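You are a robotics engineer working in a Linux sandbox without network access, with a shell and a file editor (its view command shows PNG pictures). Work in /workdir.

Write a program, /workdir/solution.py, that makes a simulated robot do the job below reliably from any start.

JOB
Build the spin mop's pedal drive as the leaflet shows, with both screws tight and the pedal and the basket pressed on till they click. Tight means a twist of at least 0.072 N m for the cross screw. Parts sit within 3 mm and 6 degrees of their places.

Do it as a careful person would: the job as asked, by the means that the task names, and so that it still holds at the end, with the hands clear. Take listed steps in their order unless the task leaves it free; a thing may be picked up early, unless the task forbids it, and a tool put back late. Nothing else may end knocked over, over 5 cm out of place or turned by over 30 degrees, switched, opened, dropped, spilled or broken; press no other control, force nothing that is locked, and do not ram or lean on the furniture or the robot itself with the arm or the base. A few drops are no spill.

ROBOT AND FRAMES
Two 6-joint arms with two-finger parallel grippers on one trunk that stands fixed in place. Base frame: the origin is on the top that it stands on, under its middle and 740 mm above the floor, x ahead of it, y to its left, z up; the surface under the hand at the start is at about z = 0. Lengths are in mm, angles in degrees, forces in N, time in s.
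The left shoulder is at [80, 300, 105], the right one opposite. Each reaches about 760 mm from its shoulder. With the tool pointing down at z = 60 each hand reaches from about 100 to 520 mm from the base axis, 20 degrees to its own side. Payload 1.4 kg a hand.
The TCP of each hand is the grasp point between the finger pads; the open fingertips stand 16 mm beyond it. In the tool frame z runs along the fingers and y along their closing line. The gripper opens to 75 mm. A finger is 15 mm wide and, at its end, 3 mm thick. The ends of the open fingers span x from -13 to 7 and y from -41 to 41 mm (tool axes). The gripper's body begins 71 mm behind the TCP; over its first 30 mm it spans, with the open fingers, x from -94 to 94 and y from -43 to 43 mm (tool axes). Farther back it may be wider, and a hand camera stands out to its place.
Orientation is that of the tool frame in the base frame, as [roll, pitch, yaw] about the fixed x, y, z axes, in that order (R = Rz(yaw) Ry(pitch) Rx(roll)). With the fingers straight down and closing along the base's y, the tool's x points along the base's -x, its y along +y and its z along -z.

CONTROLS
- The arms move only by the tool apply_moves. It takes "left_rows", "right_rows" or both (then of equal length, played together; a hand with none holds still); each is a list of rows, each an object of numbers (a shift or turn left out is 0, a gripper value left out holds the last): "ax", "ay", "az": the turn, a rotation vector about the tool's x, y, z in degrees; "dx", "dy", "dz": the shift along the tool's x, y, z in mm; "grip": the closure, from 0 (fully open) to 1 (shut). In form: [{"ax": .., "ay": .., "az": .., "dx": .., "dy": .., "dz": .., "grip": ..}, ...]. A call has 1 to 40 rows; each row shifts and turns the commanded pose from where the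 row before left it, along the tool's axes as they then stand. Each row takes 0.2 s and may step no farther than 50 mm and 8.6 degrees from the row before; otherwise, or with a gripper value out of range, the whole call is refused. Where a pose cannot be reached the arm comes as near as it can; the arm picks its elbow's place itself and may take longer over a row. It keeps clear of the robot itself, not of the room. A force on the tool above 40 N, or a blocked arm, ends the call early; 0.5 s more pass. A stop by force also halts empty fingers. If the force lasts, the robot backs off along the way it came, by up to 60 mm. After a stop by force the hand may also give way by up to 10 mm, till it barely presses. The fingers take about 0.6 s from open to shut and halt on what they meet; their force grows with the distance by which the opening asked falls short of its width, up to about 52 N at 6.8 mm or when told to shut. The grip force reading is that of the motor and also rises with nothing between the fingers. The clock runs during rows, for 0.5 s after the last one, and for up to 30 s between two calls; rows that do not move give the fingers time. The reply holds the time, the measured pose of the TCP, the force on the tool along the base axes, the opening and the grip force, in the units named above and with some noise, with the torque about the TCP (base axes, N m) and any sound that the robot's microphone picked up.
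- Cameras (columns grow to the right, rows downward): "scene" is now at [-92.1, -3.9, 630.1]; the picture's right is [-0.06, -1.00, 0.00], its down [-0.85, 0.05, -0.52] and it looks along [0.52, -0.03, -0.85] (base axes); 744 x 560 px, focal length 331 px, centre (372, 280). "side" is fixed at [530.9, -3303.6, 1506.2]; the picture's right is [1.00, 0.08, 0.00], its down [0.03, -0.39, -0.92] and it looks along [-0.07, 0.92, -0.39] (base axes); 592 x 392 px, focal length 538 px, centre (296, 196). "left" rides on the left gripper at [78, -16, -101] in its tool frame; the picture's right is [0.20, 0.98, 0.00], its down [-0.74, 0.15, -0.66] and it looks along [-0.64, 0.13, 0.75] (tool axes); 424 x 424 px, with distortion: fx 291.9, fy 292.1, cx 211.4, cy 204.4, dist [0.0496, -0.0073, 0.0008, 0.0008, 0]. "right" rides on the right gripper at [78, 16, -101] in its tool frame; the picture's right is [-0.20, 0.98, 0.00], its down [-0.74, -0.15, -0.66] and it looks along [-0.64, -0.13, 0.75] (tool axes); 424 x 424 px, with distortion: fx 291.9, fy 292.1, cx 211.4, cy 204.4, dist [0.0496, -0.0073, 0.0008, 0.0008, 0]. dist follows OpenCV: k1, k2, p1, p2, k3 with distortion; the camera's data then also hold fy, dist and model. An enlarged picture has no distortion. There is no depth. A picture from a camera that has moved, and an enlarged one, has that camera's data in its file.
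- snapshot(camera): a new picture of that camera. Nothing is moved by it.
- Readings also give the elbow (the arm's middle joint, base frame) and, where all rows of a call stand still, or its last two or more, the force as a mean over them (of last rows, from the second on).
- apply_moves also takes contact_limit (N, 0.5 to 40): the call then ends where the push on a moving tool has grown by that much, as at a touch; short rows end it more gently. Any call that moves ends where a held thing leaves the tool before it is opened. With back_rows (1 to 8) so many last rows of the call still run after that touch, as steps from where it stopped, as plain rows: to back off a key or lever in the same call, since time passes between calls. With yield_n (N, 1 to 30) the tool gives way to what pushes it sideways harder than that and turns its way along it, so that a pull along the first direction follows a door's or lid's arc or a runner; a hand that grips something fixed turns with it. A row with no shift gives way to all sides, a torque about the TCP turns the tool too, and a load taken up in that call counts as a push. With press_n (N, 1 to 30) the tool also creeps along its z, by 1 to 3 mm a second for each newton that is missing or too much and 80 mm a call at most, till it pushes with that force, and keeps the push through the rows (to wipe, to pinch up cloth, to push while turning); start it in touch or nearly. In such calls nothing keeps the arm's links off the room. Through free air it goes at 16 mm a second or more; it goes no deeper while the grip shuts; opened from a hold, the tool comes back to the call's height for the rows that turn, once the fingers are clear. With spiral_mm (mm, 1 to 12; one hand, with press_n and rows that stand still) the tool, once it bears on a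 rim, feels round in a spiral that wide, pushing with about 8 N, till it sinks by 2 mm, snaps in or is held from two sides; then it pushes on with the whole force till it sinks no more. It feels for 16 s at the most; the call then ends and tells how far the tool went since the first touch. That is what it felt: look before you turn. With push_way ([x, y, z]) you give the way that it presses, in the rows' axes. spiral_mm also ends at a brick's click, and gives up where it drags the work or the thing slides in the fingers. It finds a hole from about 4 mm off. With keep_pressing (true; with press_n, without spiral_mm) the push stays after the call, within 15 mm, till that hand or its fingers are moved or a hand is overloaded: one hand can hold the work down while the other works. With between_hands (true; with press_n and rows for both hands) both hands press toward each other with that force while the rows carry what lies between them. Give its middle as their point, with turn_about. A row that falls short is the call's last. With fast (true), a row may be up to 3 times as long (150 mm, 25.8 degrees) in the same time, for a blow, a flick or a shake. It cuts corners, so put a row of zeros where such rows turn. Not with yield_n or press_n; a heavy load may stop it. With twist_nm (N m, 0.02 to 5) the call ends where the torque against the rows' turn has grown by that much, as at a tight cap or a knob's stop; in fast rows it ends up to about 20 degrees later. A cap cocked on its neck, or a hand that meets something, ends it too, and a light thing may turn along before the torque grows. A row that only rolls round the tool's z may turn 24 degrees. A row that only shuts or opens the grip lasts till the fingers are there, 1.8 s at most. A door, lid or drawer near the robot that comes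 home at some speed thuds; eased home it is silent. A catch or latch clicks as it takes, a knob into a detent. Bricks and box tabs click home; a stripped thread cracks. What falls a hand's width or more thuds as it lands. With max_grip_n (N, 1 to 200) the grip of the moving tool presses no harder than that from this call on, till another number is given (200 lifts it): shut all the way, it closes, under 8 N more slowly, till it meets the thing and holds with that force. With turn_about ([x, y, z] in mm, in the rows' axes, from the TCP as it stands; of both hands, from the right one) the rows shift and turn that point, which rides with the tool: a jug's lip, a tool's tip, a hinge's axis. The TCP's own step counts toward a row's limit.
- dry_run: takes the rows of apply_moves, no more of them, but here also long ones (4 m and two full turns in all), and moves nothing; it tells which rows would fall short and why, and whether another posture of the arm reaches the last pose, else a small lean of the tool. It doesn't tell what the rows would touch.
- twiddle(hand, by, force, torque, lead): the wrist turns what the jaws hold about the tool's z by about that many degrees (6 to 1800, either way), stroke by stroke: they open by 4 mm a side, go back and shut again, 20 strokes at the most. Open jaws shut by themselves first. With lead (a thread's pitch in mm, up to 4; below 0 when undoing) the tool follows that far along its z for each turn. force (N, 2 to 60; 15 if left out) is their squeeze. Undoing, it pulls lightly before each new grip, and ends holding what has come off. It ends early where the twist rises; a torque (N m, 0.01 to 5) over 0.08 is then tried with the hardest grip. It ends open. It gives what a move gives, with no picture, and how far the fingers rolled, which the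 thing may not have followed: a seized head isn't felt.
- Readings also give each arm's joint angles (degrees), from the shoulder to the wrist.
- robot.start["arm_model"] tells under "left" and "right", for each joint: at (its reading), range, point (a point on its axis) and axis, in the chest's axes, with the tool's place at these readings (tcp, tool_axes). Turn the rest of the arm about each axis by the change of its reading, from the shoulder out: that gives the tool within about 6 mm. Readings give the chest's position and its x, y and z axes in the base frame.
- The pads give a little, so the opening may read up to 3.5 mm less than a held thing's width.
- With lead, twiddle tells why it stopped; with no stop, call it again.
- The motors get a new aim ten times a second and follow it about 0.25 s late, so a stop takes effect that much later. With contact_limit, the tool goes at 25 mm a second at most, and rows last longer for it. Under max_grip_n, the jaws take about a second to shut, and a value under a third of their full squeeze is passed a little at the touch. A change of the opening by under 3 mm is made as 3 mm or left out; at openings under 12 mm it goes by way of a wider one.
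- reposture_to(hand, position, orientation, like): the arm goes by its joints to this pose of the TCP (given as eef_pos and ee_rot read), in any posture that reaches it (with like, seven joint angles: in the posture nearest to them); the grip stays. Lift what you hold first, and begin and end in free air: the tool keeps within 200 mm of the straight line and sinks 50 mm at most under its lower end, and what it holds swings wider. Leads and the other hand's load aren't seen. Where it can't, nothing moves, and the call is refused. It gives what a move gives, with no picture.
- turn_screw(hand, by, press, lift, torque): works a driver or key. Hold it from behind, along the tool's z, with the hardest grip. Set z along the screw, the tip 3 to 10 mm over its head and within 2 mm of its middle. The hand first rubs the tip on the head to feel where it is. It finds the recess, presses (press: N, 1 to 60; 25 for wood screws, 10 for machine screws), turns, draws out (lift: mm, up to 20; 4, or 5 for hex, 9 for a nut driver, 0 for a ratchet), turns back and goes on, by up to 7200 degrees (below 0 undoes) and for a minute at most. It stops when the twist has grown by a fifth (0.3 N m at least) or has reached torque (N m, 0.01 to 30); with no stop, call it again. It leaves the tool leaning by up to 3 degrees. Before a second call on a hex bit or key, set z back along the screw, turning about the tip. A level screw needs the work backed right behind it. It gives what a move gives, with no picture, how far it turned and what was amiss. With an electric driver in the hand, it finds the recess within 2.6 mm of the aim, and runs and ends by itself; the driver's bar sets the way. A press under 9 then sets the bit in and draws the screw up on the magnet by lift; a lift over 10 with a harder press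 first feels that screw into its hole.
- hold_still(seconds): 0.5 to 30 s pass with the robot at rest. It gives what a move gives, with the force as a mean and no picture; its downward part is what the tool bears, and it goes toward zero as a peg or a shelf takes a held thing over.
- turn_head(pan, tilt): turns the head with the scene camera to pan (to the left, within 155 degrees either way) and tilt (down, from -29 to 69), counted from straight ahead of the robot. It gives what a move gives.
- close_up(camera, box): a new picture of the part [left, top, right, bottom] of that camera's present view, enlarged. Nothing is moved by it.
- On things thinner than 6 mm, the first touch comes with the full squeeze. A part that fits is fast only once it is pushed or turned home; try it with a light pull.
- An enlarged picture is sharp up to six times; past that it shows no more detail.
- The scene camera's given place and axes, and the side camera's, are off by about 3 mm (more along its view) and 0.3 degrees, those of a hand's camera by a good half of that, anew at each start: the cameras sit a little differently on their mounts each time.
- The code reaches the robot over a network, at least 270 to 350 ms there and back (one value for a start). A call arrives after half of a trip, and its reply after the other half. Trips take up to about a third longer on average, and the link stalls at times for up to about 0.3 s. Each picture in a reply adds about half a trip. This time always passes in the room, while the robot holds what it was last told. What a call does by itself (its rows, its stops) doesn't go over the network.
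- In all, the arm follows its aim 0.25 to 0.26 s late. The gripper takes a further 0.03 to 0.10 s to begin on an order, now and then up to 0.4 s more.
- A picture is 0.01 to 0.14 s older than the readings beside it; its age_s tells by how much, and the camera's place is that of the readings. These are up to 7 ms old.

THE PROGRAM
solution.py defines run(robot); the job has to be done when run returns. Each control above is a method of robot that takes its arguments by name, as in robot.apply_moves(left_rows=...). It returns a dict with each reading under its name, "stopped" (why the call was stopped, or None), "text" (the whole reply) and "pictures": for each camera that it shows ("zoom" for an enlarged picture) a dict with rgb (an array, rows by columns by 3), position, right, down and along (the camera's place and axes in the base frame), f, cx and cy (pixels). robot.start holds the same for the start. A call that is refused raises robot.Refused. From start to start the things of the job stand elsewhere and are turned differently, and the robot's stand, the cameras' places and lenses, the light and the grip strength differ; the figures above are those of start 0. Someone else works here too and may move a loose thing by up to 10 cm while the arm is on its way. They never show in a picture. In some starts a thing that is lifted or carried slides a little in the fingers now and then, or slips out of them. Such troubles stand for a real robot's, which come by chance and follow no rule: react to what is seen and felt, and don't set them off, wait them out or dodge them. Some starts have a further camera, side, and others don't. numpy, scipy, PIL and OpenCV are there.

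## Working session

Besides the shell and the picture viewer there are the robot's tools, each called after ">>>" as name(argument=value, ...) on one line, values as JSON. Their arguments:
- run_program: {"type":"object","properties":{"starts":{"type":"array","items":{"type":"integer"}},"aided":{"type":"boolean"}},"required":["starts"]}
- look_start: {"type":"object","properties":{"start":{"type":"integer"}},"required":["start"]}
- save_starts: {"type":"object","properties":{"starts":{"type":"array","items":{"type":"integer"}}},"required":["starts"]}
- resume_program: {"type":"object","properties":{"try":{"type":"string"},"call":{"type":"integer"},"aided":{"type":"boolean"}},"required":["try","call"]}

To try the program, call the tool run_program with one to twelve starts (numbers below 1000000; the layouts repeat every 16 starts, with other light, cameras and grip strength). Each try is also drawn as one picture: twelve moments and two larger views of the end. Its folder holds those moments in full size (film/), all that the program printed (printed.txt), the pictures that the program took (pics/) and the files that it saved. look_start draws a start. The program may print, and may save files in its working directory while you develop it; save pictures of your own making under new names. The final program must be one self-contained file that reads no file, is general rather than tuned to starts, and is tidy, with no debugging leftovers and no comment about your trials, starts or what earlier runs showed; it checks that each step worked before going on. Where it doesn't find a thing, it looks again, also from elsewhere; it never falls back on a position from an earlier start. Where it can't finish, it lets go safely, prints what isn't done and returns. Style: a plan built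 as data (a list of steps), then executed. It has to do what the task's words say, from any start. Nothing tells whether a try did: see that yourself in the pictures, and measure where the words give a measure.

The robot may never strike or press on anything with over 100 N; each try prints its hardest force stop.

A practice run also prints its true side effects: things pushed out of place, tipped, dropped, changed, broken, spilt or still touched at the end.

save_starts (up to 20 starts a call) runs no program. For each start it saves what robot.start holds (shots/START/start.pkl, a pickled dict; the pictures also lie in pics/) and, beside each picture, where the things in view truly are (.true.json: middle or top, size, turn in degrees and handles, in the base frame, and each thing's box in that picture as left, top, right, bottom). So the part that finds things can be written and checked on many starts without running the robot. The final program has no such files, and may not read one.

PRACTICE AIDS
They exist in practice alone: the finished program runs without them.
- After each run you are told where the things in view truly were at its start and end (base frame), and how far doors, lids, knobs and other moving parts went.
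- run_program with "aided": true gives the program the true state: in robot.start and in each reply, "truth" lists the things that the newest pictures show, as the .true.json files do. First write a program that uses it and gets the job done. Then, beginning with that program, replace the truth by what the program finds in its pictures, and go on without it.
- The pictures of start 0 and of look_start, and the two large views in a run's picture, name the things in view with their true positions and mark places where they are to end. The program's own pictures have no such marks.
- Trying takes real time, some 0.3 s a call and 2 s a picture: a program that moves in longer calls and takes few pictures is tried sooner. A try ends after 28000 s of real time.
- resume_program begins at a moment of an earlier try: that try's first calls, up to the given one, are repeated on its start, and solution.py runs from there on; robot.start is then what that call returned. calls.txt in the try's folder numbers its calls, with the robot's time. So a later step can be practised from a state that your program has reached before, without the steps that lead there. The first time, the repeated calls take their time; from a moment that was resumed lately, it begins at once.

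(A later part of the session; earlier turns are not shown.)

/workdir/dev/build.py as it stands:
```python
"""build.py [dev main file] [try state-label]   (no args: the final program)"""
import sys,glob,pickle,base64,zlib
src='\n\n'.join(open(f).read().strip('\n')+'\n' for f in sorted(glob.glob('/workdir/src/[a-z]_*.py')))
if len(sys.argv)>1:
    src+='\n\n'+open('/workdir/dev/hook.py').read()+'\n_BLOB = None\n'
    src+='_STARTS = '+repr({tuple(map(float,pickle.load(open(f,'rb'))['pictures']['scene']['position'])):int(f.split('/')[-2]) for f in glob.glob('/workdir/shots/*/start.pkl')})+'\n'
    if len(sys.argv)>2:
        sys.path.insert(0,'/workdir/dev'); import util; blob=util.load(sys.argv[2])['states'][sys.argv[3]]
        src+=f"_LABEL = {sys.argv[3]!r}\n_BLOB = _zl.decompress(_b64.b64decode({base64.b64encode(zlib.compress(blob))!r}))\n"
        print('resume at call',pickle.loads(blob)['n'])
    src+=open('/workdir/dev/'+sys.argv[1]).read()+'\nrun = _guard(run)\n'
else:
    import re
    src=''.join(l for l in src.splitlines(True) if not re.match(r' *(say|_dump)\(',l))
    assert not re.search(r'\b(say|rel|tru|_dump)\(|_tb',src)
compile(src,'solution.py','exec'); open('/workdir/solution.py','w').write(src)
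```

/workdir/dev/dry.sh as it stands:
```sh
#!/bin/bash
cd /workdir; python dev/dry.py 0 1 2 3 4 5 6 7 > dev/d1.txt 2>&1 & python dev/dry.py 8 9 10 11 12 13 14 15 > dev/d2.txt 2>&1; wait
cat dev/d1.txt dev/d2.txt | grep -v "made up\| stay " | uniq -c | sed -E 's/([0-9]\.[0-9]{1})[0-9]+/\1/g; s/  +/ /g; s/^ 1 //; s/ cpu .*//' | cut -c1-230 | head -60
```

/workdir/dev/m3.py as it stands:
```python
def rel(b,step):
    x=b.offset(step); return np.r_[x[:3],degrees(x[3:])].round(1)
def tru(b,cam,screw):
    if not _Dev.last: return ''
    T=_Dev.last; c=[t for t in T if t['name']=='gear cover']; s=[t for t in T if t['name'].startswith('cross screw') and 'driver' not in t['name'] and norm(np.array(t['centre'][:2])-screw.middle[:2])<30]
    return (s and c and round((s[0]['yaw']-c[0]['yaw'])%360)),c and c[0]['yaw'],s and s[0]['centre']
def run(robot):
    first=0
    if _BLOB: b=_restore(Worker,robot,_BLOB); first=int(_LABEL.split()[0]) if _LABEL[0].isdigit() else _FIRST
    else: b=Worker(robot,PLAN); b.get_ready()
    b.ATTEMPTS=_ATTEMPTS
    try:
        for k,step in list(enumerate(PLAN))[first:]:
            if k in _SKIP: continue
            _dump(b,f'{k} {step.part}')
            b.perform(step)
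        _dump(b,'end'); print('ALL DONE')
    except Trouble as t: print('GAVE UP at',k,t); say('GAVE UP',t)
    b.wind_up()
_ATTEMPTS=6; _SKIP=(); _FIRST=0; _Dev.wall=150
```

```bash
cd /workdir && cat src/m_job.py src/o_work.py src/y_plan.py src/z_run.py
```

```text
# ---------------------------------------------------------------- putting the drive together

@dataclass
class Step:
    """One line of the plan: what is done with which part, and what shows that it has worked, if the action does not see to that.
    The part's seat is given on its host, with the number of turns about z that suit it alike, the height over it at which the part
    first meets something, the height from which it is let down, the part that it must fit to, and how far off it may end."""
    text: str
    action: object
    check: object
    part: str
    host: str = "housing"
    seat: tuple = None
    turns: int = 1
    entry: float = 0.0
    lift: float = 0.0
    mate: str = None
    play: tuple = (2.5, 2.5, 3.0)
    grasp: Grasp = None


class Builder(Handler):
    """Puts the parts in their places. SPIN is how far the assembly turns along whenever a screw comes to its end."""
    SEATED, LOOSE = doubt([1.5, 1.5, 0.2], [0.2, 0.2, 2]), doubt([1.5, 1.5, 2], [1.5, 1.5, 3])
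    SPIN = radians(7)

    def __init__(self, robot, plan):
        super().__init__(robot)
        self.plan = plan

    def seats(self, step):
        """The poses on its host in which a part fits to its mate as that now lies."""
        at, phase = np.array(step.seat, float), 0.0
        mate = self.things.get(step.mate)
        if mate and mate.parent is self.things[step.host]:
            yaw = yaw_of(mate.place)
            phase = {"spindle": pi + pi / 12 - yaw * 22 / 12, "white gear": pi / 28 - (yaw - pi) * 10 / 28,
                     "basket": yaw + SQUARE_PHASE, "pedal": yaw}.get(step.part, 0.0)
            if step.part == "spring":
                at[1] += (mate.place[1, 3] - BAR_AT_STOP) / 2
            if step.part in ("pedal", "basket"):
                at[:2] = carry(mate.place, [*(PEG if step.part == "pedal" else (0, 0)), 0])[:2]
        return shift(*at) @ spin(phase + np.linspace(0, 2 * pi, step.turns, endpoint=False))

    def seat(self, step):
        """That seat which is turned most like the part."""
        seats, now = self.seats(step), inv(self.things[step.host].pose) @ self.things[step.part].pose
        return seats[np.argmin(np.abs(wrap(yaw_of(seats) - yaw_of(now))))]

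    def offset(self, step):
        """The part's shift and turn from its seat."""
        return to_twist(inv(self.things[step.host].pose @ self.seat(step)) @ self.things[step.part].pose)

    # ------------------------------------------------------------ the work's place

    def step_costs(self, step, sites):
        """Roughly how awkward a step would be with the housing at these poses; any hold can be had by way of the table."""
        thing, seats = self.things[step.part], self.seats(step)
        grasp = step.grasp or thing.kind.grasps[0]
        every = 2 if len(seats) > 30 else max(1, len(seats) // 4)
        goals, costs = sites[:, None] @ shift(z=COVER_SEAT * (step.host == "cover")) @ seats[::every], []
        for arm in self.arms.values():
            picks = np.full(len(grasp.poses), np.inf) if thing.root.place is None else self.pick_costs(arm, thing, grasp)
            picks = np.minimum(picks, thing.kind.patience - 1)
            few = np.argsort(picks)[:10 if grasp.yaws is ANY_WAY else None]
            costs.append(np.concatenate([(picks[few] + goal_costs(arm, goals[k:k + 40], grasp, few, step.lift)).min((1, 2))
                                         for k in range(0, len(goals), 40)]))
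        return np.min(costs, axis=0).clip(0, 40)

    def room_for_work(self, sites, *but):
        housing = self.things["housing"]
        return self.room_at(housing, sites, *but, *(thing for thing in self.known() if thing.root is housing.root))

    def ranked(self, step, sites, costs):
        """The order in which sites of the housing suit the steps from this one on, given their costs so far.
        They must still do when the assembly has turned along with its screws."""
        steps = [later for later in dropwhile(lambda done: done.text != step.text, self.plan) if later.seat]
        screwing = [k for k, later in enumerate(steps) if later.host == "cover" and not later.entry] + [len(steps)]
        spun = sites @ flat(POSTS[0][0], 0, -self.SPIN * (len(screwing) - 1)) @ shift(-POSTS[0][0])
        costs = costs + np.exp(2 - self.room_for_work(spun, *(self.things[later.part] for later in steps[:screwing[0]])) / 14)
        for k, later in enumerate(steps):
            likely = costs < costs.min() + 15
            costs[likely] += np.max([self.step_costs(later, poses[likely]) for poses in (sites, spun)[:1 + (k > screwing[0])]], axis=0)
            costs[~likely] = np.inf
        say('sites', len(sites), 'stay', costs[0], 'best', costs[(order := np.argsort(costs))[:3]], sites[order[0]][:2, 3], degrees(yaw_of(sites[order[0]])), [round(float(self.step_costs(s, sites[order[:1]])[0]), 1) for s in steps])
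        return np.argsort(costs)

    def draw_near(self, step):
        """Sets the housing where the hands can best work on it."""
        housing = self.things[step.part]
        sites, room = self.free_spots(housing, 12)
        some = self.dice.permutation(len(sites))[:900]
        sites, costs = sites[some], np.exp(3.2 - room[some] / 14)
        if not housing.parent:
            sites, costs = np.r_[[housing.pose], sites], np.r_[-3, costs]
        order = self.ranked(step, sites, costs)
        for k in order[:30]:
            if k == 0 and not housing.parent:
                return
            hold = self.choose_hold(housing, sites[k][None], 40, housing.kind.grasps[0])
            if hold.cost < 12:
                self.pick(housing, hold)
                return self.lay_down(hold.arm, hold.goal)
        hold = self.fetch(housing, sites[order[:5]], 40, housing.kind.grasps[0])
        self.lay_down(hold.arm, hold.goal)

    def slide_work(self, step):
        """Slides the assembly over the table, by its cover or a post, to a place nearby that suits the steps from this one on."""
        for arm in self.arms.values():
            if arm.load:
                self.put_aside(arm)
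        work = self.things["housing"].root
        moves = self.dice.uniform(-1, 1, (1500, 3)) * [130, 130, 1] * self.dice.uniform(0.3, 1, (1500, 1))
        ways = flat(*(np.r_[work.pose[:2, 3], yaw_of(work.pose)] + np.linspace(0, 1, 7)[:, None] * moves[:, None]).T)
        room = np.array([self.room_for_work(poses) for poses in ways])
        clear = np.flatnonzero(room.min(0) >= min(room[0, 0], 10))[:700]
        sites, costs = ways[-1, clear], np.exp(3.2 - room[-1, clear] / 14) + norm(moves[clear] * [1, 1, 100], axis=1) / 60
        grasps = work.kind.grasps if work.name == "cover" else [Grasp((*at, 31.5), 3.5, 12, ANY_WAY, force=52) for at in POSTS]
        picks = self.ways(work, grasps)
        for site in sites[self.ranked(step, sites, costs)[:30]] if len(sites) else ():
            hold = cheapest(self.best_hold(arm, work, grasp, cost, site[None] @ work.kind.lie, 12) for (arm, grasp), cost in picks.items())
            if hold.cost < 15:
                self.seize(work, hold)
                with suppress(Trouble):
                    hold.arm.line(raised(hold.goal, -2.5) @ inv(work.place), 6, free=False)
                self.let_go(hold.arm, None)
                return self.see(hold.arm, work, 12)

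    # ------------------------------------------------------------ looking at the work

    def looks_at(self, thing, slants=(12, 62)):
        """Three views of a part on the assembly, the first from where the working hand is if that will do."""
        arm = self.arms[self.working]
        arm = self.other(arm) if arm.load else arm
        for again in range(3):
            local = carry(inv(self.camera(arm.hand)), thing.middle)
            slant = degrees(np.arccos(unit(self.camera(arm.hand)[:3, 3] - thing.middle)[2]))
            if again or norm(local) > 260 or norm(local[:2]) > 0.6 * local[2] or slant < slants[0]:
                self.travel(arm, self.vantage(arm, thing.middle, (160, 210), 2.0 * again, slants))
            self.see(arm, thing.root, 6)
            yield self.picture(arm.hand, thing.middle, thing.kind.shape.radius + 8)

    def is_seated(self, step):
        """Whether the part is seen to lie on its seat."""
        thing, host = self.things[step.part], self.things[step.host]
        if thing.parent is not host:
            return False
        seat, lean = self.seat(step), 17 * (step.part == "spring")
        for view in self.looks_at(thing):
            if self.sight_rider(view, thing, [host.pose @ seat, *thing.turned(host.pose[:3, 0], lean, 17)], 4, self.LOOSE):
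                off = to_twist(inv(seat) @ thing.place)
                say('seated?', rel(self, step))
                if (np.abs(off[:3]) < step.play).all() and np.ptp(np.cross(off[3:], thing.kind.shape.corners) @ UP) < 6:
                    thing.place = seat @ flat(off[0], off[1], off[5])
                    return True
        return False

    def gap_below(self, view, cover, housing):
        """How far the cover is from lying on the housing, or from the height that it would have there if that is not made out."""
        others, spread = self.hiding(view, housing, cover.middle), doubt([0.3, 0.3, 2], 0.3)
        under = max((fit(view, housing.kind.shape, cover.pose @ shift(z=-COVER_SEAT - gap), spread, 2, others) for gap in (0, 4)), key=lambda f: f.merit)
        say('under', under.merit, (inv(under.pose) @ cover.pose)[2, 3], cover.pose[2, 3], degrees(lean_of(cover.pose)))
        return (inv(under.pose) @ cover.pose if under.merit > self.GOOD else cover.pose)[2, 3] - COVER_SEAT

    def is_closed(self, step):
        """Whether the cover is seen to lie low and level on the housing. From then on it is the cover that shows where both are."""
        cover, housing, arm = self.things[step.part], self.things[step.host], self.arms[self.working]
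        for again in range(3 * (cover.parent is housing)):
            self.travel(arm, self.vantage(arm, carry(housing.pose, [-20, -20, 40]), (210, 270), 2.0 * again))
            view = self.picture(arm.hand, housing.middle, 120)
            top = self.fitted(view, cover, [housing.pose @ shift(*step.seat), *cover.turned(UP, 6)], 10, doubt(3, 2))
            if top.merit > self.GOOD:
                cover.place = inv(housing.pose) @ top.pose
                if abs(self.gap_below(view, cover, housing)) < 2.2 and lean_of(top.pose) < radians(1.1):
                    cover.kind.lie = shift(*step.seat)
                    cover.put(top.pose)
                    housing.put(inv(cover.kind.lie), cover)
                    break
        return housing.parent is cover

    def is_fast(self, step):
        return self.things[step.part].fast and self.things[step.part].parent is self.things[step.host]

    def inspect_mate(self, step):
        """Finds how the part lies that the step's part must fit to."""
        mate = self.things[step.mate]
        turns = spin(radians(np.r_[0:45:6, -42:0:6] if step.part == "basket" else np.zeros(1)))
        if not any(self.sight_rider(view, mate, mate.pose @ turns, 3, self.SEATED) for view in self.looks_at(mate)):
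            raise Trouble(f"the {mate.name} cannot be made out")

    # ------------------------------------------------------------ putting parts in

    def over(self, arm, step, height, nudge=(0, 0)):
        """The tool's pose that has the load so high over its seat."""
        return raised(self.things[step.host].pose @ shift(*nudge) @ self.seat(step), height) @ inv(arm.load.place)

    def bring(self, step):
        """Fetches the part and holds it over its seat. Gives the arm."""
        thing, host = self.things[step.part], self.things[step.host]
        if step.mate and thing.parent is not host:
            self.inspect_mate(step)
        hold = self.fetch(thing, host.pose @ self.seats(step), step.lift, step.grasp or thing.kind.grasps[0])
        arm, seat = hold.arm, inv(host.pose) @ hold.goal
        tool = hold.goal @ inv(thing.place)
        self.travel(arm, self.peephole(arm, host.root, raised(tool, step.lift)), then=ALL_ROUND @ tool)
        self.see_load(arm)
        self.see(arm, host.root, 8)
        if norm(thing.pose[:2, 3] - hold.goal[:2, 3]) > 20:
            arm.line(raised(host.pose @ seat, step.lift) @ inv(thing.place))
        say(step.part, arm.hand, 'tilt', degrees(lean_of(arm.pose @ pose(DOWN))), 'q', degrees(arm.q).round())
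        return arm

    def line_up(self, arm, step, height, nudge=(0, 0)):
        """Brings the load to where the shoulder alone lets it down to this height over its seat."""
        arm.hover(self.over(arm, step, height, nudge), 6)
        self.see(arm, self.things[step.host].root, 4)
        arm.settle(self.over(arm, step, height, nudge), arm.load.place[:3, 3], arm.load.kind.shape.radius)
        say('lined up', height, rel(self, step))

    def sink_to(self, arm, step, height):
        """Lets the load down towards this height over its seat, and gives the height at which it stays."""
        stays = height + arm.sink(self.over(arm, step, height), arm.load.place[:3, 3])
        say('sunk', height, rel(self, step), arm.force)
        arm.check_grip()
        return stays

    def thread_on(self, arm, step, depth, beyond=3.0, wide=0.9):
        """Lets the load down till it is that deep past its first contact. While it catches on something, it is tried
        so many mm wide of its seat, all round; the shift that has worked is given."""
        for nudge in np.r_[np.zeros((2, 2)), ring(0, 0, wide, 5)[[0, 2, 4, 1, 3]]]:
            self.line_up(arm, step, step.entry, nudge)
            if self.sink_to(arm, step, step.entry - depth - beyond) < step.entry - depth:
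                return nudge
            arm.rise(8)
            self.see_load(arm)
        arm.line(self.over(arm, step, step.lift), 6)
        self.put_aside(arm)
        raise Trouble(f"the {step.part} does not go into its place")

    def leave_on(self, arm, step):
        """Lets go of the load, unless its host has been moved away from under it."""
        host = self.things[step.host]
        self.see(arm, host.root, 4)
        if norm(self.offset(step)[:2]) > 10:
            raise Trouble(f"the {host.name} has moved")
        self.let_go(arm, host)

    def lay_bar(self, step):
        """Lets the bar into its channel and slides it to the front stop, which leaves room for the spring."""
        arm = self.bring(step)
        self.thread_on(arm, step, 2.5)
        arm.line(self.over(arm, step, 0.2, (0, -4.5)), 1.5, free=False)
        self.leave_on(arm, step)

    def lay_spring(self, step):
        """Lays the spring behind the bar. One that leans on the bar or the wall is laid anew a little further from that.
        One that can only be taken by its ends is let go a few mm over its seat."""
        spring, housing = self.things[step.part], self.things[step.host]
        if spring.parent is housing:
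            step = replace(step, seat=step.seat - Y * np.clip(5 * spring.place[2, 1] * spring.place[1, 1], -1.3, 1.3))
        across, endwise = (self.choose_hold(spring, housing.pose @ self.seats(step), step.lift, grasp) for grasp in spring.kind.grasps)
        if across.cost > 25 and endwise.cost < spring.kind.patience:
            step = replace(step, seat=np.add(step.seat, [0, 0, 4]), entry=step.entry - 4, grasp=spring.kind.grasps[1])
        arm = self.bring(step)
        self.thread_on(arm, step, step.entry - 2.5, wide=1.4)
        self.leave_on(arm, step)

    def jiggle(self, arm, step, turns, pivot=(0, 0, 0)):
        """Lets the threaded load down, turning it to and fro about its pivot where it sticks, and gives the height at which it stays.
        'turns' has for some heights the angles, in degrees, that are tried while it is above them."""
        height = self.sink_to(arm, step, -3)
        for level, angle in [(level, angle) for level, angles in turns.items() for angle in radians(angles)]:
            if height > level:
                about = pose(at=carry(arm.load.pose, pivot))
                arm.line(raised(about @ spin(angle) @ inv(about) @ arm.pose, -2.5), 12, free=False)
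                height = self.sink_to(arm, step, -3)
        return height

    def mount_gear(self, step):
        """Threads a gear on its pin, and turns it while its teeth stand on those of its neighbours."""
        arm = self.bring(step)
        self.thread_on(arm, step, 3)
        arm.line(self.over(arm, step, 6), 2.5, free=False)
        self.jiggle(arm, step, {6.5: [7, -14, 25, -36, 45, -50], 3: [2, -4, 4]})
        self.leave_on(arm, step)

    def close_cover(self, step):
        """Lets the cover down over the spindle and its collars over the posts."""
        arm = self.bring(step)
        nudge = self.thread_on(arm, step, 3, wide=2.8)
        arm.line(self.over(arm, step, 7, nudge), 2.5, free=False)
        self.jiggle(arm, step, {1.5: [1.5, -3, 4, -5, 6, -7]}, (PINS["spindle"], AXLE_Y, 0))
        self.leave_on(arm, step)

    def stand_screw(self, step):
        """Leads a screw through the cover into its post, and lets it slide the last few mm to the thread."""
        arm = self.bring(step)
        self.thread_on(arm, step, 3.9, 1.9, 1.1)
        if self.offset(step)[2] < 1:
            arm.rise(3 - self.offset(step)[2])
        self.leave_on(arm, step)

    def press_in_grip(self, arm, step):
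        """Sets the load on its peg and presses ever harder till it clicks or would slide in the fingers."""
        thing = arm.load
        self.thread_on(arm, step, 2)
        arm.pressed = thing
        _dump(self, step.part + ' on')
        if self.jiggle(arm, step, {5: [5, -10, 16, -22, 29, -36]}) > 5:
            raise Trouble(f"the {step.part} does not slide on its peg")
        posture = arm.joints_for(self.over(arm, step, 1))
        for force in range(8, 25, 4):
            if not thing.fast:
                arm.push(posture, thing.place[:3, 3], force)
                say('press', force, rel(self, step), arm.force, thing.fast)

    def press_on_top(self, arm, thing):
        """Presses on the middle of a thing with the fingertips, ever harder till it clicks."""
        corner = FINGERTIP + 5 * X * np.clip(-10 * arm.pose[2, 0], -1, 1)
        tool = inv(thing.pose) @ pose(arm.pose[:3, :3], carry(thing.pose, PRESSED_AT[thing.name] * UP)) @ pose(at=-corner)
        arm.set_fingers(7)
        self.see(arm, thing.root, 4)
        arm.hover(thing.pose @ tool, 7)
        arm.settle(thing.pose @ tool, corner, within=0.9)
        arm.sink(raised(thing.pose @ tool, -5), corner, 1.0)
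        posture = arm.q
        for force in range(16, 37, 5):
            if not thing.fast:
                arm.push(posture, corner, force)
                say('press on top', force, carry(inv(thing.pose) @ arm.pose, corner), arm.force, thing.fast)
        arm.relax()
        arm.rise(8)
        arm.line(backed_off(thing, arm.pose, 25), 6)

    def press_on(self, step):
        """Presses a part on its square peg. One that has borne more than any such fit takes need only be seen in its place."""
        thing, host = self.things[step.part], self.things[step.host]
        if not thing.fast:
            self.press_in_grip(self.bring(step), step)
        arm = self.arms[self.working]
        if arm.load:
            self.let_go(arm, host)
        thing.put(self.seat(step), host)
        if not thing.fast:
            self.press_on_top(arm, thing)
            thing.fast = thing.fast or self.is_seated(step)
# ---------------------------------------------------------------- working through the plan

class Worker(Fitter):
    """Does each step till it has worked, and sorts things out between the attempts."""
    ATTEMPTS = 8

    def find(self, things):
        """Makes sure that it is known where the things are."""
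        if any(thing.root.place is None for thing in things):
            self.take_stock(things)
        for thing in things:
            if thing.root.place is None:
                raise Missing(f"the {thing.root.name} is nowhere to be seen")

    def recover(self, step, trouble):
        """Lifts the hands clear after a mishap, and gives up what is no longer known."""
        reply, host = self.robot.hold_still(seconds=0.5), self.things[step.host]
        for arm in self.arms.values():
            arm.read(reply)
            arm.refresh()
            arm.station = None
            if arm.load and (arm.load.fast or not arm.grips):
                thing, arm.load = arm.load, None
                if step.entry and thing.name == step.part and host.root.place is not None and norm(self.offset(step)[:2]) < 15:
                    thing.put(self.seat(step), host)
                else:
                    thing.put(None)
            with suppress(Trouble, self.robot.Refused):
                if arm.grasp and arm.grips and not arm.load:
                    arm.set_fingers(arm.grasp.width + 2 * self.LET_GO)
                if min(arm.pose[2, 3], arm.load.pose[2, 3] if arm.load else np.inf) < 85:
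                    arm.line(raised(arm.pose, 40), 5, free=False)
        part = self.things[step.part]
        if isinstance(trouble, Lost) or part.place is not None and not part.parent and part.askew:
            thing = trouble.thing if isinstance(trouble, Lost) else part
            place, parent = thing.place, thing.parent
            thing.put(None)
            if parent:
                self.take_stock([thing], 3)
                if thing.place is None:
                    thing.put(place, parent)

    def perform(self, step):
        stuck = 0
        for attempt in range(self.ATTEMPTS):
            try:
                self.find([self.things[name] for name in (step.part, step.host, step.mate) if name])
                if attempt and step.check and step.check(self, step):
                    return
                if stuck == 2:
                    stuck = -1
                    self.slide_work(step)
                step.action(self, step)
                if step.check and not step.check(self, step):
                    raise Trouble(f"the {step.part} is not seen in its place")
                return
            except Missing:
                raise
            except Exception as trouble:
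                print(f"Trying to {step.text}: {trouble}.")
                say('TROUBLE', trouble, '' if isinstance(trouble, Trouble) else _tb.format_exc())
                stuck += not isinstance(trouble, Lost)
                self.recover(step, trouble)
        raise Trouble(f"{self.ATTEMPTS} attempts have failed")

    def get_ready(self):
        """Finds the things and calibrates both arms on them."""
        self.take_stock([self.things[step.part] for step in self.plan])
        for arm in self.arms.values():
            with suppress(Trouble):
                self.acquaint(arm)

    def wind_up(self):
        """Empties the hands, sees the screwdriver back in its place and folds the arms up."""
        back = next(step for step in self.plan if step.action is Fitter.put_back)
        for arm, _ in product(self.arms.values(), range(3)):
            with suppress(Exception):
                if arm.load and arm.load.name != back.part:
                    self.put_aside(arm)
        with suppress(Exception):
            if self.things[back.part].place is None or not self.is_back(back):
                self.perform(back)
        for arm in 2 * [self.arms[self.working], self.other(self.arms[self.working])]:
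            with suppress(Exception):
                if arm.load:
                    self.put_aside(arm)
                self.park(arm)
def screw_steps():
    screws = [(f"screw {k + 1}", post) for k, post in enumerate(POSTS)]
    return [
        *(Step(f"stand {screw} in its hole", Builder.stand_screw, Builder.is_seated, screw, "cover",
               (*post, SCREW_HOME + SCREW_RUN), turns=36, entry=9.2, lift=34) for screw, post in screws),
        *(Step(f"run {screw} down", Fitter.run_down, Fitter.is_down, screw, "cover",
               (*post, SCREW_HOME + SCREW_RUN), turns=36, lift=30, grasp=twirling(90)) for screw, post in screws),
        *(Step(f"tighten {screw}", Fitter.tighten, None, "screwdriver", "cover",
               (*post, COVER_TOP + 1.5), turns=36, lift=30, mate=screw) for screw, post in screws),
        Step("put the screwdriver back", Fitter.put_back, Fitter.is_back, "screwdriver"),
    ]


PLAN = [
    Step("set the housing down within easy reach", Builder.draw_near, None, "housing"),
    Step("lay the toothed bar in its channel", Builder.lay_bar, Builder.is_seated, "bar",
         seat=(CHANNEL_X, -42, 4.7), entry=7.5, lift=33, play=(2.5, 6, 3)),
    Step("lay the spring behind the bar", Builder.lay_spring, Builder.is_seated, "spring",
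         seat=(-52.5, 28, 10.7), turns=2, entry=8, lift=35, mate="bar", play=(2.5, 4, 3.5)),
    Step("put the yellow gear on the middle pin", Builder.mount_gear, Builder.is_seated, "yellow gear",
         seat=(PINS["yellow gear"], AXLE_Y, 4.8), turns=24, entry=27, lift=48),
    Step("put the red spindle on the end pin", Builder.mount_gear, Builder.is_seated, "spindle",
         seat=(PINS["spindle"], AXLE_Y, 4.8), turns=12, entry=22, lift=48, mate="yellow gear"),
    Step("put the white gear on the first pin", Builder.mount_gear, Builder.is_seated, "white gear",
         seat=(PINS["white gear"], AXLE_Y, 4.8), turns=28, entry=27, lift=48, mate="yellow gear"),
    Step("put the cover on", Builder.close_cover, Builder.is_closed, "cover", seat=(0, 0, COVER_SEAT), entry=33, lift=72),
    *screw_steps(),
    Step("press the pedal on till it clicks", Builder.press_on, Builder.is_fast, "pedal",
         seat=(-50.1, -86, 14.25), turns=2, entry=9, lift=36, mate="bar"),
    Step("press the basket on till it clicks", Builder.press_on, Builder.is_fast, "basket",
         seat=(PINS["spindle"], AXLE_Y, 50.8), turns=4, entry=18, lift=38, mate="spindle"),
]
def run(robot):
    worker, left = Worker(robot, PLAN), list(PLAN)
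    try:
        worker.get_ready()
        while left:
            worker.perform(left[0])
            print(f"Done: {left.pop(0).text}.")
    except Exception as trouble:
        print(f"Giving up: {trouble}.\nNot done: {'; '.join(step.text for step in left)}.")
    finally:
        worker.wind_up()
```

```bash
cd /workdir && python dev/build.py m3.py && time bash dev/dry.sh
```

```text
0 rows 5374
site [375. -55.] -30 68.0 bar 8 | spring 7 | yellow 1 | spindl 1 | white 2 | cover 3 | screw 8 | screw 8 | screwd 7 | screwd 4 | screwd 3 | pedal 2 | basket 2
1 rows 6243
site [360. 211.] 180 75.0 bar 5 | spring 7 | yellow 1 | spindl 3 | white 1 | cover 3 | screw 19/16 | screw 8 | screw 8 | screwd 6 | screwd 4 | screwd 2 | pedal inf/9 | pedal 2 | basket inf/7 | basket 2
2 rows 5936
site [ 355. -115.] 120 84.0 bar 6 | spring 7 | yellow 3 | spindl 2 | white 1 | cover 2 | screw inf/16 | screw 8 | screw inf/18 | screw 8 | screwd 13/13 | screwd 8 | screwd 1 | pedal 3 | basket 2
3 rows 6265
site [180. -9.] 180 73.0 bar 4 | spring 7 | yellow 1 | spindl 1 | white 1 | cover 3 | screw inf/21 | screw 8 | screw inf/16 | screw 8 | screwd 12/13 | screwd 8 | screwd 1 | pedal 10/9 | pedal 2 | basket 2
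4 rows 6294
site [345. 425.] -120 120.0 bar 4 | spring inf/13 | spring 5 | yellow 1 | spindl 1 | white 1 | cover inf/10 | cover 2 | screw 9 | screw 12/16 | screwd inf/14 | screwd 6 | screwd 4 | screwd inf/9 | screwd 3 | pedal inf/8 | pedal 2 
5 rows 5554
site [400. -11.] 0 78.0 bar 4 | spring 7 | yellow 2 | spindl 2 | white 1 | cover 5 | screw inf/17 | screw 8 | screw 10/16 | screwd 9 | screwd 9/12 | screwd 1 | pedal 5 | basket 3
6 rows 5832
site [ 379. -222.] -111 78.0 bar 4 | spring 7 | yellow 2 | spindl 2 | white 1 | cover inf/7 | cover 2 | screw 28/16 | screw 8 | screw 15/15 | screwd 7 | screwd 5 | screwd 2 | pedal inf/9 | pedal 2 | basket 2
7 rows 5391
site [ 380. -101.] 114 82.0 bar 5 | spring 7 | yellow 1 | spindl 3 | white 3 | cover inf/8 | cover 2 | screw 10/16 | screw inf/17 | screw 9 | screwd 12/14 | screwd 8 | screwd 1 | pedal 6 | basket 3
8 rows 5562
site [372. 17.] -87 71.0 bar 4 | spring 7 | yellow 2 | spindl 1 | white 2 | cover inf/7 | cover 2 | screw 8 | screw inf/16 | screw 8 | screwd 8 | screwd 7 | screwd 1 | pedal 2 | basket 2
9 rows 5852
site [395. -75.] -30 79.0 bar 7 | spring 7 | yellow 1 | spindl 2 | white 2 | cover 3 | screw inf/16 | screw 8 | screw 9/16 | screwd 10/12 | screwd 12/11 | screwd 6 | screwd inf/9 | screwd 2 | pedal 5 | basket 3
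Trying to lay the toothed bar in its channel: the right hand cannot reach that far.
10 rows 5016
site [400. 9.] 0 76.0 bar 7 | bar 3 | spring 7 | yellow 1 | spindl 2 | white 1 | cover 3 | screw 8 | screw 9 | screwd 9 | screwd 9 | screwd 1 | pedal 3 | basket 3
11 rows 6059
site [255. 115.] -150 73.0 bar 4 | spring 6 | yellow 3 | spindl 1 | white 1 | cover 2 | screw inf/18 | screw 8 | screw inf/20 | screw 8 | screwd 7 | screwd 5 | screwd 1 | pedal inf/8 | pedal 2 | basket 3
12 rows 5486
site [345. 25.] 30 71.0 bar 4 | spring 6 | yellow 1 | spindl 2 | white 1 | cover 2 | screw 12/16 | screw 9 | screwd 11/13 | screwd 13/12 | screwd 6 | screwd 5 | pedal 2 | basket 3
13 rows 5702
site [380. -51.] 0 75.0 bar 4 | spring 7 | yellow 1 | spindl 2 | white 1 | cover 4 | screw inf/16 | screw 8 | screw 9/16 | screwd 10/12 | screwd 11/12 | screwd 1 | pedal 3 | basket 2
14 rows 5804
site [405. 35.] -60 75.0 bar 6 | spring 7 | yellow 1 | spindl 2 | white 1 | cover 4 | screw 7 | screw 19/16 | screw 8 | screwd inf/14 | screwd 6 | screwd 4 | screwd inf/9 | screwd 3 | pedal 3 | basket 3
15 rows 5542
site [325. 55.] -60 73.0 bar 4 | spring 7 | yellow 1 | spindl 2 | white 3 | cover 4 | screw inf/16 | screw 8 | screw 11/16 | screwd 9/12 | screwd 8 | screwd 1 | pedal 2 | basket 2
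real	1m26.868s
user	2m42.827s
sys	0m0.705s
```

```bash
cd /workdir && cat src/j_move.py src/l_hand.py
```

```text
# ---------------------------------------------------------------- finding ways for the arms

PAST_FINGERS = spin(radians(-17), 0)
ALL_ROUND = shift(np.array([0, 7, 0, -7, 0]), np.array([0, 0, 7, 0, -7]), -3)


class Barred(Trouble):
    """There is no way to a posture, or the robot would not take it."""


def strain(q):
    """How ill postures suit fine work; infinite where they cannot be had."""
    margin, cramped = degrees(leeway(q)), np.maximum(-q[..., 1] - 0.1, 0) * 4
    return np.where(margin > 2.5, 12 / np.maximum(margin, 1) + (q[..., 4] / 0.7) ** 2 + (q[..., 5] / 2.5) ** 2 + cramped ** 2, np.inf)


class Mover(Bench):
    """Takes the hands from place to place, clear of everything."""

    def __init__(self, robot):
        super().__init__(robot)
        self.dice, self.working = np.random.default_rng(0), "left"
        self.body = Obstacles([(KEEP_OUT, np.eye(4))], ((), ()), Clutter())

    def room(self, arm, obstacles, q, width, load=None):
        """The least room, beyond what it needs, that any part of the arm and of its load has in these postures.
        The robot guards its own body by what the joints read, so that is heeded as well."""
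        def around(frames, balls, obstacles):
            centres, radii = arm_balls(frames)
            points = np.concatenate([carry(frames[-1], balls[:, :3]), centres[..., 4:, :]], -2)
            return obstacles.room(points, np.r_[balls[:, 3] + balls[:, 4], radii[4:] + 12], obstacles is not self.body).min(-1)

        balls = gripper_balls(arm.hand, width)
        rooms = [around(chain(foot_of(arm.hand), q), balls[-21:], self.body)] + [150 * norm(q - posture, axis=-1) - 25 for posture in arm.banned]
        if load:
            balls = np.r_[balls, np.pad(carry(load.place, load.kind.hull), ((0, 0), (0, 2)))]
        return np.min(rooms + [around(self.model.frames(arm.hand, q), balls, obstacles)], axis=0)

    def margin(self, arm):
        return 12 + self.error(arm.hand) / 2

    def threaded(self, arm, postures):
        """A path through these postures, in steps that start and end gently."""
        dense = np.concatenate([np.linspace(a, b, 25)[1:] for a, b in zip(postures, postures[1:])])
        dense = gaussian_filter1d(np.r_[[postures[0]] * 4, dense, [postures[-1]] * 4], 1.0, axis=0, mode="nearest")
        poses = self.model.frames(arm.hand, dense)[-1]
        steps = to_twist(inv(poses[:-1]) @ poses[1:])
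        way = np.r_[0, np.cumsum(np.maximum(norm(steps[:, :3], axis=1) / 44, norm(steps[:, 3:], axis=1) / radians(7.5)))]
        speeds = next(v for v in (np.minimum(1, np.minimum(np.arange(n) + 1, n - np.arange(n)) / 4) for n in count(1)) if v.sum() >= way[-1])
        return np.array([np.interp(np.cumsum(speeds) / speeds.sum() * way[-1], way, joint) for joint in dense.T]).T

    def way_to(self, arm, goal, width):
        """A low path to a posture that keeps a margin, which shrinks near its ends; None if every path is blocked.
        If none of the usual paths will do, the best of them is bent at random for as long as that helps."""
        obstacles, margin, unsafe = self.obstacles(arm, planned=False), self.margin(arm), 1e4
        ends = np.array([arm.q, goal])
        end_room = self.room(arm, obstacles, ends, width, arm.load)
        end_places = self.model.frames(arm.hand, ends)[-1][:, :3, 3]

        def judged(vias):
            vias = np.clip(vias, LOWEST + 0.03, HIGHEST - 0.03)
            path = self.threaded(arm, [ends[0], *vias, ends[1]])
            dense = np.r_[path, (path + np.r_[[arm.q], path[:-1]]) / 2]
            away = norm(self.model.frames(arm.hand, dense)[-1][:, None, :3, 3] - end_places, axis=2)
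            room = self.room(arm, obstacles, dense, width, arm.load)
            lack = np.maximum(np.minimum(margin, (end_room + 0.15 * away - 1).min(1)) - room, 0)
            safe = arm.can_follow(path) and (room > np.minimum(margin / 3, (end_room + 0.03 * away - 3).min(1))).all()
            return norm(lack) + unsafe * (not safe), path, vias

        lifts = [ends - radians([0, angle, 0, -angle / 3, 0, 0]) for angle in (0, 7, 14, 24)]
        tucks = [lifts[2] + share * (FOLDED - lifts[2]) * [0, 1, 1, 1, 1, 0] for share in (0.35, 0.7, 1)]
        usual = lifts[1:] + [[lifts[2][0], *vias, lifts[2][1]] for vias in tucks] + tucks
        best = judged(lifts[0])
        for k in range(600):
            if best[0] == 0 or best[0] < unsafe and k > 120:
                break
            bend = self.dice.normal(0, self.dice.uniform(0.02, 0.3), 6) * (self.dice.random((len(best[2]), 1)) < 0.6)
            best = min(best, judged(usual[k] if k < len(usual) else best[2] + bend), key=lambda way: way[0])
        return best[1] if best[0] < unsafe else None

    def allowed_way(self, arm, goal, width, beyond=()):
        """A free path to a posture, which the robot agrees to take, as it does the postures beyond it."""
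        for _ in range(5):
            path = self.way_to(arm, goal, width)
            if path is None:
                break
            some = path[::-(len(path) // (40 - len(beyond)) + 1)][::-1]
            k = arm.first_refused(np.array([*some, *beyond]))
            if k is None:
                return path
            arm.banned.append([*some, *beyond][k])
            say('BARRED', arm.hand, k, len(some), degrees(arm.banned[-1]).round())
            if k >= len(some) or norm(some[k] - goal) < 0.15:
                break
        raise Barred(f"the {arm.hand} hand has no free way")

    def travel(self, arm, goal, width=None, then=None):
        """Takes the arm to a posture, after the other one has made way, provided that the tool can then go on through these poses."""
        if leeway(goal) < 0:
            raise Trouble(f"the {arm.hand} hand cannot reach that far")
        other = self.other(arm)
        if other.station is None and np.abs(other.q - FOLDED)[:4].max() > 0.2:
            self.park(other)
        if not arm.load:
            arm.refresh()
        beyond = () if then is None else [q for q in arm.joints_for(then) if leeway(q) > 0.02]
        path = self.allowed_way(arm, goal, max(arm.width, width or 0), beyond)
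        self.working = arm.hand
        arm.follow(path, None if arm.load else width)

    def park(self, arm, swing=0.0):
        goal = FOLDED + [swing, 0, 0, 0, 0, 0]
        if swing and self.room(arm, self.obstacles(arm, planned=False), goal, arm.width, arm.load) < 10:
            raise Trouble(f"the {arm.hand} arm cannot be swung aside")
        if np.abs(arm.q - goal).max() > 0.03:
            arm.follow(self.allowed_way(arm, goal, arm.width))

    def vantage(self, arm, point, distances, novelty=0.0, slants=(12, 62)):
        """A posture from which the hand's camera looks at the point, so many degrees off the vertical;
        'novelty' favours those that differ from earlier ones."""
        n = 12000
        heading, slant, roll = (radians(self.dice.uniform(*span, n)) for span in ((0, 360), slants, (70, 290)))
        looks, far = turn(2, heading) @ turn(0, pi + slant) @ turn(2, roll), self.dice.uniform(*distances, n)
        tools = pose(looks, point) @ shift(z=-far) @ PAST_FINGERS @ inv(self.model.mount(arm.hand))
        q, obstacles = arm.joints_for(tools), self.obstacles(arm)
        earlier = np.array([s.q for s in self.model.sightings if s.camera == arm.hand] or [arm.q])[-12:]
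        fresh = norm((q[:, None] - earlier) * [1, 1.5, 1.5, 1.5, 1.5, 0.7], axis=2).min(1)
        costs = strain(q) - novelty * np.fmin(fresh, 1.8) + far / 100 + 15 * np.maximum(lean_of(tools @ pose(DOWN)) - radians(35), 0)
        hidden = []
        for some in np.array_split(q[np.argsort(costs)[:np.isfinite(costs).sum()]], 20):
            for posture in some[self.room(arm, obstacles, some, arm.width, arm.load) > self.margin(arm)] if len(some) else ():
                ray = np.linspace(point, self.model.camera(arm.hand, posture)[:3, 3], 20)[5:]
                if obstacles.room(ray, 0).min() > 3:
                    return posture
                hidden.append(posture)
        if not hidden:
            raise Trouble(f"the {arm.hand} hand finds no place to look from")
        return hidden[0]

    def acquaint(self, arm):
        """Calibrates an arm by looking at the larger things from several postures."""
        foot = self.model.foot(arm.hand)[:3, 3]
        marks = [thing for thing in self.known() if not thing.parent and thing.kind.shape.flaw < 0.2 and thing.kind.shape.radius > 25]
        large = sorted((thing for thing in marks if thing.name in ("housing", "cover")), key=lambda thing: norm(thing.middle - foot))
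        large = [thing for thing in large if norm(thing.middle - foot) < 560] or large[:1]
        for k, target in enumerate((8 * large)[:8]):
            if self.error(arm.hand) < 8:
                break
            self.travel(arm, self.vantage(arm, target.middle, (210, 300), novelty=4.0 * (k > 0)), 30)
            self.find_mount(arm)
            view = self.picture(arm.hand)
            if self.sight(arm.hand, target, self.error(arm.hand), view):
                for thing in marks:
                    if thing is not target and norm(view.project(thing.middle) - view.centre) < 0.36 * view.size[0]:
                        self.sight(arm.hand, thing, 12, view)
        if self.error(arm.hand) > 8:
            raise Trouble(f"the {arm.hand} hand's camera does not make out the housing")

    def views(self):
        """Ever more views of the table: from the head with the arms swung aside, and then from the hands."""
        for swing in (0, -65, 50):
            for arm in self.arms.values():
                with suppress(Trouble):
                    self.park(arm, radians(swing) * SIDES[arm.hand])
            yield self.overview()
        for (far, bearing), arm in product(((190, 75), (260, 35), (420, 25), (420, -10), (230, -20), (400, -40), (200, -70)), self.arms.values()):
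            with suppress(Trouble):
                self.acquaint(arm)
                point = carry(foot_of(arm.hand) @ spin(radians(bearing) * SIDES[arm.hand]), far * X)
                self.travel(arm, self.vantage(arm, point, (280, 340)), 0)
                yield self.picture(arm.hand)

    def take_stock(self, wanted, most=None):
        """Surveys the table for as long as a wanted thing is missing, in so many views at most."""
        for view in islice(self.views(), most):
            self.survey(view)
            if all(thing.root.place is not None for thing in wanted):
                return
# ---------------------------------------------------------------- taking and setting down

class Lost(Trouble):
    """A thing is not where it was thought to be."""

    def __init__(self, thing):
        super().__init__(f"the {thing.name} is not where it was seen")
        self.thing = thing


class Missing(Trouble):
    """A thing was not found in any view."""


class Handler(Chooser):
    """Picks things up and brings them somewhere."""
    IN_HAND, ASTRAY = doubt([1.2, 0.5, 1.0], [1.5, 3, 3]), doubt([2, 2, 2], 4)

    def in_sight(self, arm, thing, tool):
        """The share of the thing's edges that the hand's camera would have in sight with the tool at this pose."""
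        lens = self.lenses[arm.hand]
        lens.pose = tool @ self.model.mount(arm.hand)
        others = [(fingers(arm.width), tool)] + ([(arm.load.kind.shape, tool @ arm.load.place)] if arm.load else [])
        others += [(rider.kind.shape, rider.pose) for rider in self.known(thing) if rider.root is thing]
        return Edges(lens, thing.kind.shape, thing.pose, others, 100).share

    def peephole(self, arm, thing, tool):
        """A posture near this pose of the tool from which the camera sees the thing past the load."""
        angles = np.arange(12) * pi / 6
        tools = np.concatenate([[tool]] + [shift(far * cos(angles), far * sin(angles), 4) @ tool for far in (40, 80, 120, 160)])
        q = arm.joints_for(tools)
        if self.in_sight(arm, thing, tool) > 0.25:
            return q[0]
        can = np.flatnonzero(np.isfinite(strain(q)))
        can = can[self.room(arm, self.obstacles(arm), q[can], arm.width, arm.load) > 6] if len(can) else can
        return q[max(can, default=0, key=lambda k: min(self.in_sight(arm, thing, tools[k]), 0.4) - norm(tools[k] - tool) / 1000)]

    def see(self, arm, thing, reach):
        """Looks at a thing on the table, unless the fingers or their load hide it."""
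        if self.in_sight(arm, thing, arm.pose) > 0.2 and not any(self.sight(arm.hand, thing, far) for far in (reach, 2 * reach + 6)):
            raise Lost(thing)

    def see_before_pick(self, arm, thing, reach):
        self.see(arm, thing.root, reach)
        if thing.parent:
            view = self.picture(arm.hand, thing.middle, thing.kind.shape.radius + 6)
            if not self.sight_rider(view, thing, [thing.pose], 3, self.ASTRAY):
                raise Lost(thing)

    def see_load(self, arm):
        """Finds how the load sits in the fingers."""
        thing = arm.load
        for reach, pivot, spread in ((3, 0, self.IN_HAND), (10, 16, 4 * self.IN_HAND)):
            view = self.picture(arm.hand, thing.middle, thing.kind.shape.radius + reach + 3)
            if arm.grips and self.sight_rider(view, thing, thing.turned(arm.pose[:3, 1], pivot, 8), reach, spread):
                return
        arm.check_grip()

    def reach_for(self, thing, hold):
        """Brings the open fingers around the thing. Fingertips that are to be near the table feel their way down to it."""
        arm, grasp = hold.arm, hold.grasp
        pinch, width = carry(inv(hold.tool), grasp.centre), grasp.width + 2 * self.GAP
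        self.acquaint(arm)
        thing.tried.append((arm.hand, thing.pose @ hold.tool))
        if (thing.pose @ hold.tool)[2, 0] < -0.45:
            self.travel(arm, self.vantage(arm, thing.middle, (170, 220)), width)
            self.see_before_pick(arm, thing, 12)
        self.travel(arm, arm.joints_for(backed_off(thing, thing.pose @ hold.tool, 30)), width, ALL_ROUND @ thing.pose @ hold.tool)
        self.see_before_pick(arm, thing, 12)
        arm.hover(thing.pose @ hold.tool, 14)
        self.see_before_pick(arm, thing, 4)
        target = thing.pose @ hold.tool
        arm.settle(target, pinch, within=0.6)
        if isinstance(grasp, LowGrasp):
            arm.sink(raised(target, -6), pinch, 1.0)
        else:
            arm.sink(target, pinch)
        arm.relax()
        say('pick miss', carry(inv(target) @ arm.pose, pinch) - pinch)

    def seize(self, thing, hold):
        arm, grasp = hold.arm, hold.grasp
        self.reach_for(thing, hold)
        if thing.home is None:
            thing.home = thing.kind.resting(thing.pose)
        arm.grasp = grasp
        arm.set_fingers(0, grasp.force)
        say('closed', arm.width)
        if not arm.grips:
            self.withdraw(arm, thing, self.GAP)
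            raise Trouble(f"the fingers missed the {thing.name}")
        held = inv(arm.pose) @ thing.pose
        twist = to_twist(held @ hold.tool)[3:] * [0, 1, 0]
        arm.load = thing
        thing.put(pose(at=carry(held, grasp.centre) * [1, 0, 1]) @ from_twist(np.r_[0, 0, 0, twist])
                  @ pose(at=-carry(inv(hold.tool), grasp.centre)) @ inv(hold.tool), arm)

    def pick(self, thing, hold):
        if hold.arm.load is not thing:
            self.seize(thing, hold)
            hold.arm.line(raised(hold.arm.pose, 25), 8)
            self.see_load(hold.arm)

    def withdraw(self, arm, thing, gap):
        arm.relax()
        arm.set_fingers(arm.grasp.width + 2 * gap)
        arm.rise(12)
        arm.line(backed_off(thing, arm.pose, 25), 6)

    def let_go(self, arm, parent):
        thing, arm.load = arm.load, None
        thing.put(inv(parent.pose) @ thing.pose if parent else thing.kind.resting(thing.pose), parent)
        self.withdraw(arm, thing, self.LET_GO)

    def lay_down(self, arm, place):
        thing = arm.load
        self.travel(arm, arm.joints_for(raised(place, 40) @ inv(thing.place)), then=ALL_ROUND @ place @ inv(thing.place))
        self.see_load(arm)
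        arm.hover(place @ inv(thing.place), 9)
        arm.sink(raised(place, -4) @ inv(thing.place), np.zeros(3), 1.0)
        self.let_go(arm, None)
        thing.tried.clear()
        self.see(arm, thing, 8)

    def put_aside(self, arm):
        """Lays the load on the handiest free place of the table."""
        thing = arm.load
        spots, room = self.free_spots(thing, 18)
        tools = spots @ inv(thing.place)
        costs = awkward(arm, tools, raised(tools, 40)) + np.exp(2 - room / 15) + norm(spots[:, :3, 3] - thing.middle, axis=1) / 300
        few = np.argsort(costs)[:min(200, np.isfinite(costs).sum())]
        if not len(few):
            raise Trouble(f"there is no room to lay the {thing.name} down")
        costs = costs[few] + self.crowded(arm, self.obstacles(arm), tools[few], raised(tools[few], 40), arm.width + 2 * self.LET_GO)
        tried = list(thing.tried)
        self.lay_down(arm, spots[few[np.argmin(costs)]])
        thing.tried = tried

    def stand_up(self, thing):
        """Sets a toppled thing down so nearly upright that it rights itself."""
        upward = Rotation.from_rotvec(unit(np.cross(thing.pose[:3, 2], UP)) * (lean_of(thing.pose) - radians(22))).as_matrix()
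        spots = self.dice.permutation(self.free_spots(thing, 12)[0])[:800]
        grasp = replace(thing.kind.grasps[0], depth=6.3, tilts=(50, -50, 57, -57, 64, -64, 70, -70))
        hold = self.choose_hold(thing, spots @ pose(upward @ thing.pose[:3, :3], 6 * UP), 40, grasp)
        say('stand up', hold.cost)
        if hold.arm is None:
            raise Trouble(f"no hand can stand the {thing.name} up")
        self.pick(thing, hold)
        self.lay_down(hold.arm, hold.goal)

    def fetch(self, thing, goals, lift, grasp):
        """Takes the thing in a hand so that it can get to one of the goals, by way of the table if need be."""
        if thing.askew and lean_of(thing.pose @ inv(thing.kind.lie)) > radians(60):
            self.stand_up(thing)
        relays = 0
        for _ in range(20):
            hold = self.choose_hold(thing, goals, lift, grasp)
            relay = self.choose_relay(thing, goals, lift, grasp) if hold.cost > thing.kind.patience and relays < 2 else Hold(np.inf)
            say(thing.name, 'direct', hold.cost, 'relay', relay.cost)
            if hold.arm is None and relay.cost == np.inf:
                break
            with suppress(Barred):
                self.pick(thing, cheapest([hold, relay]))
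                if hold.cost <= relay.cost:
                    return hold
                self.lay_down(relay.arm, relay.goal)
                relays += 1
        raise Trouble(f"no hand can bring the {thing.name} to its place")
```

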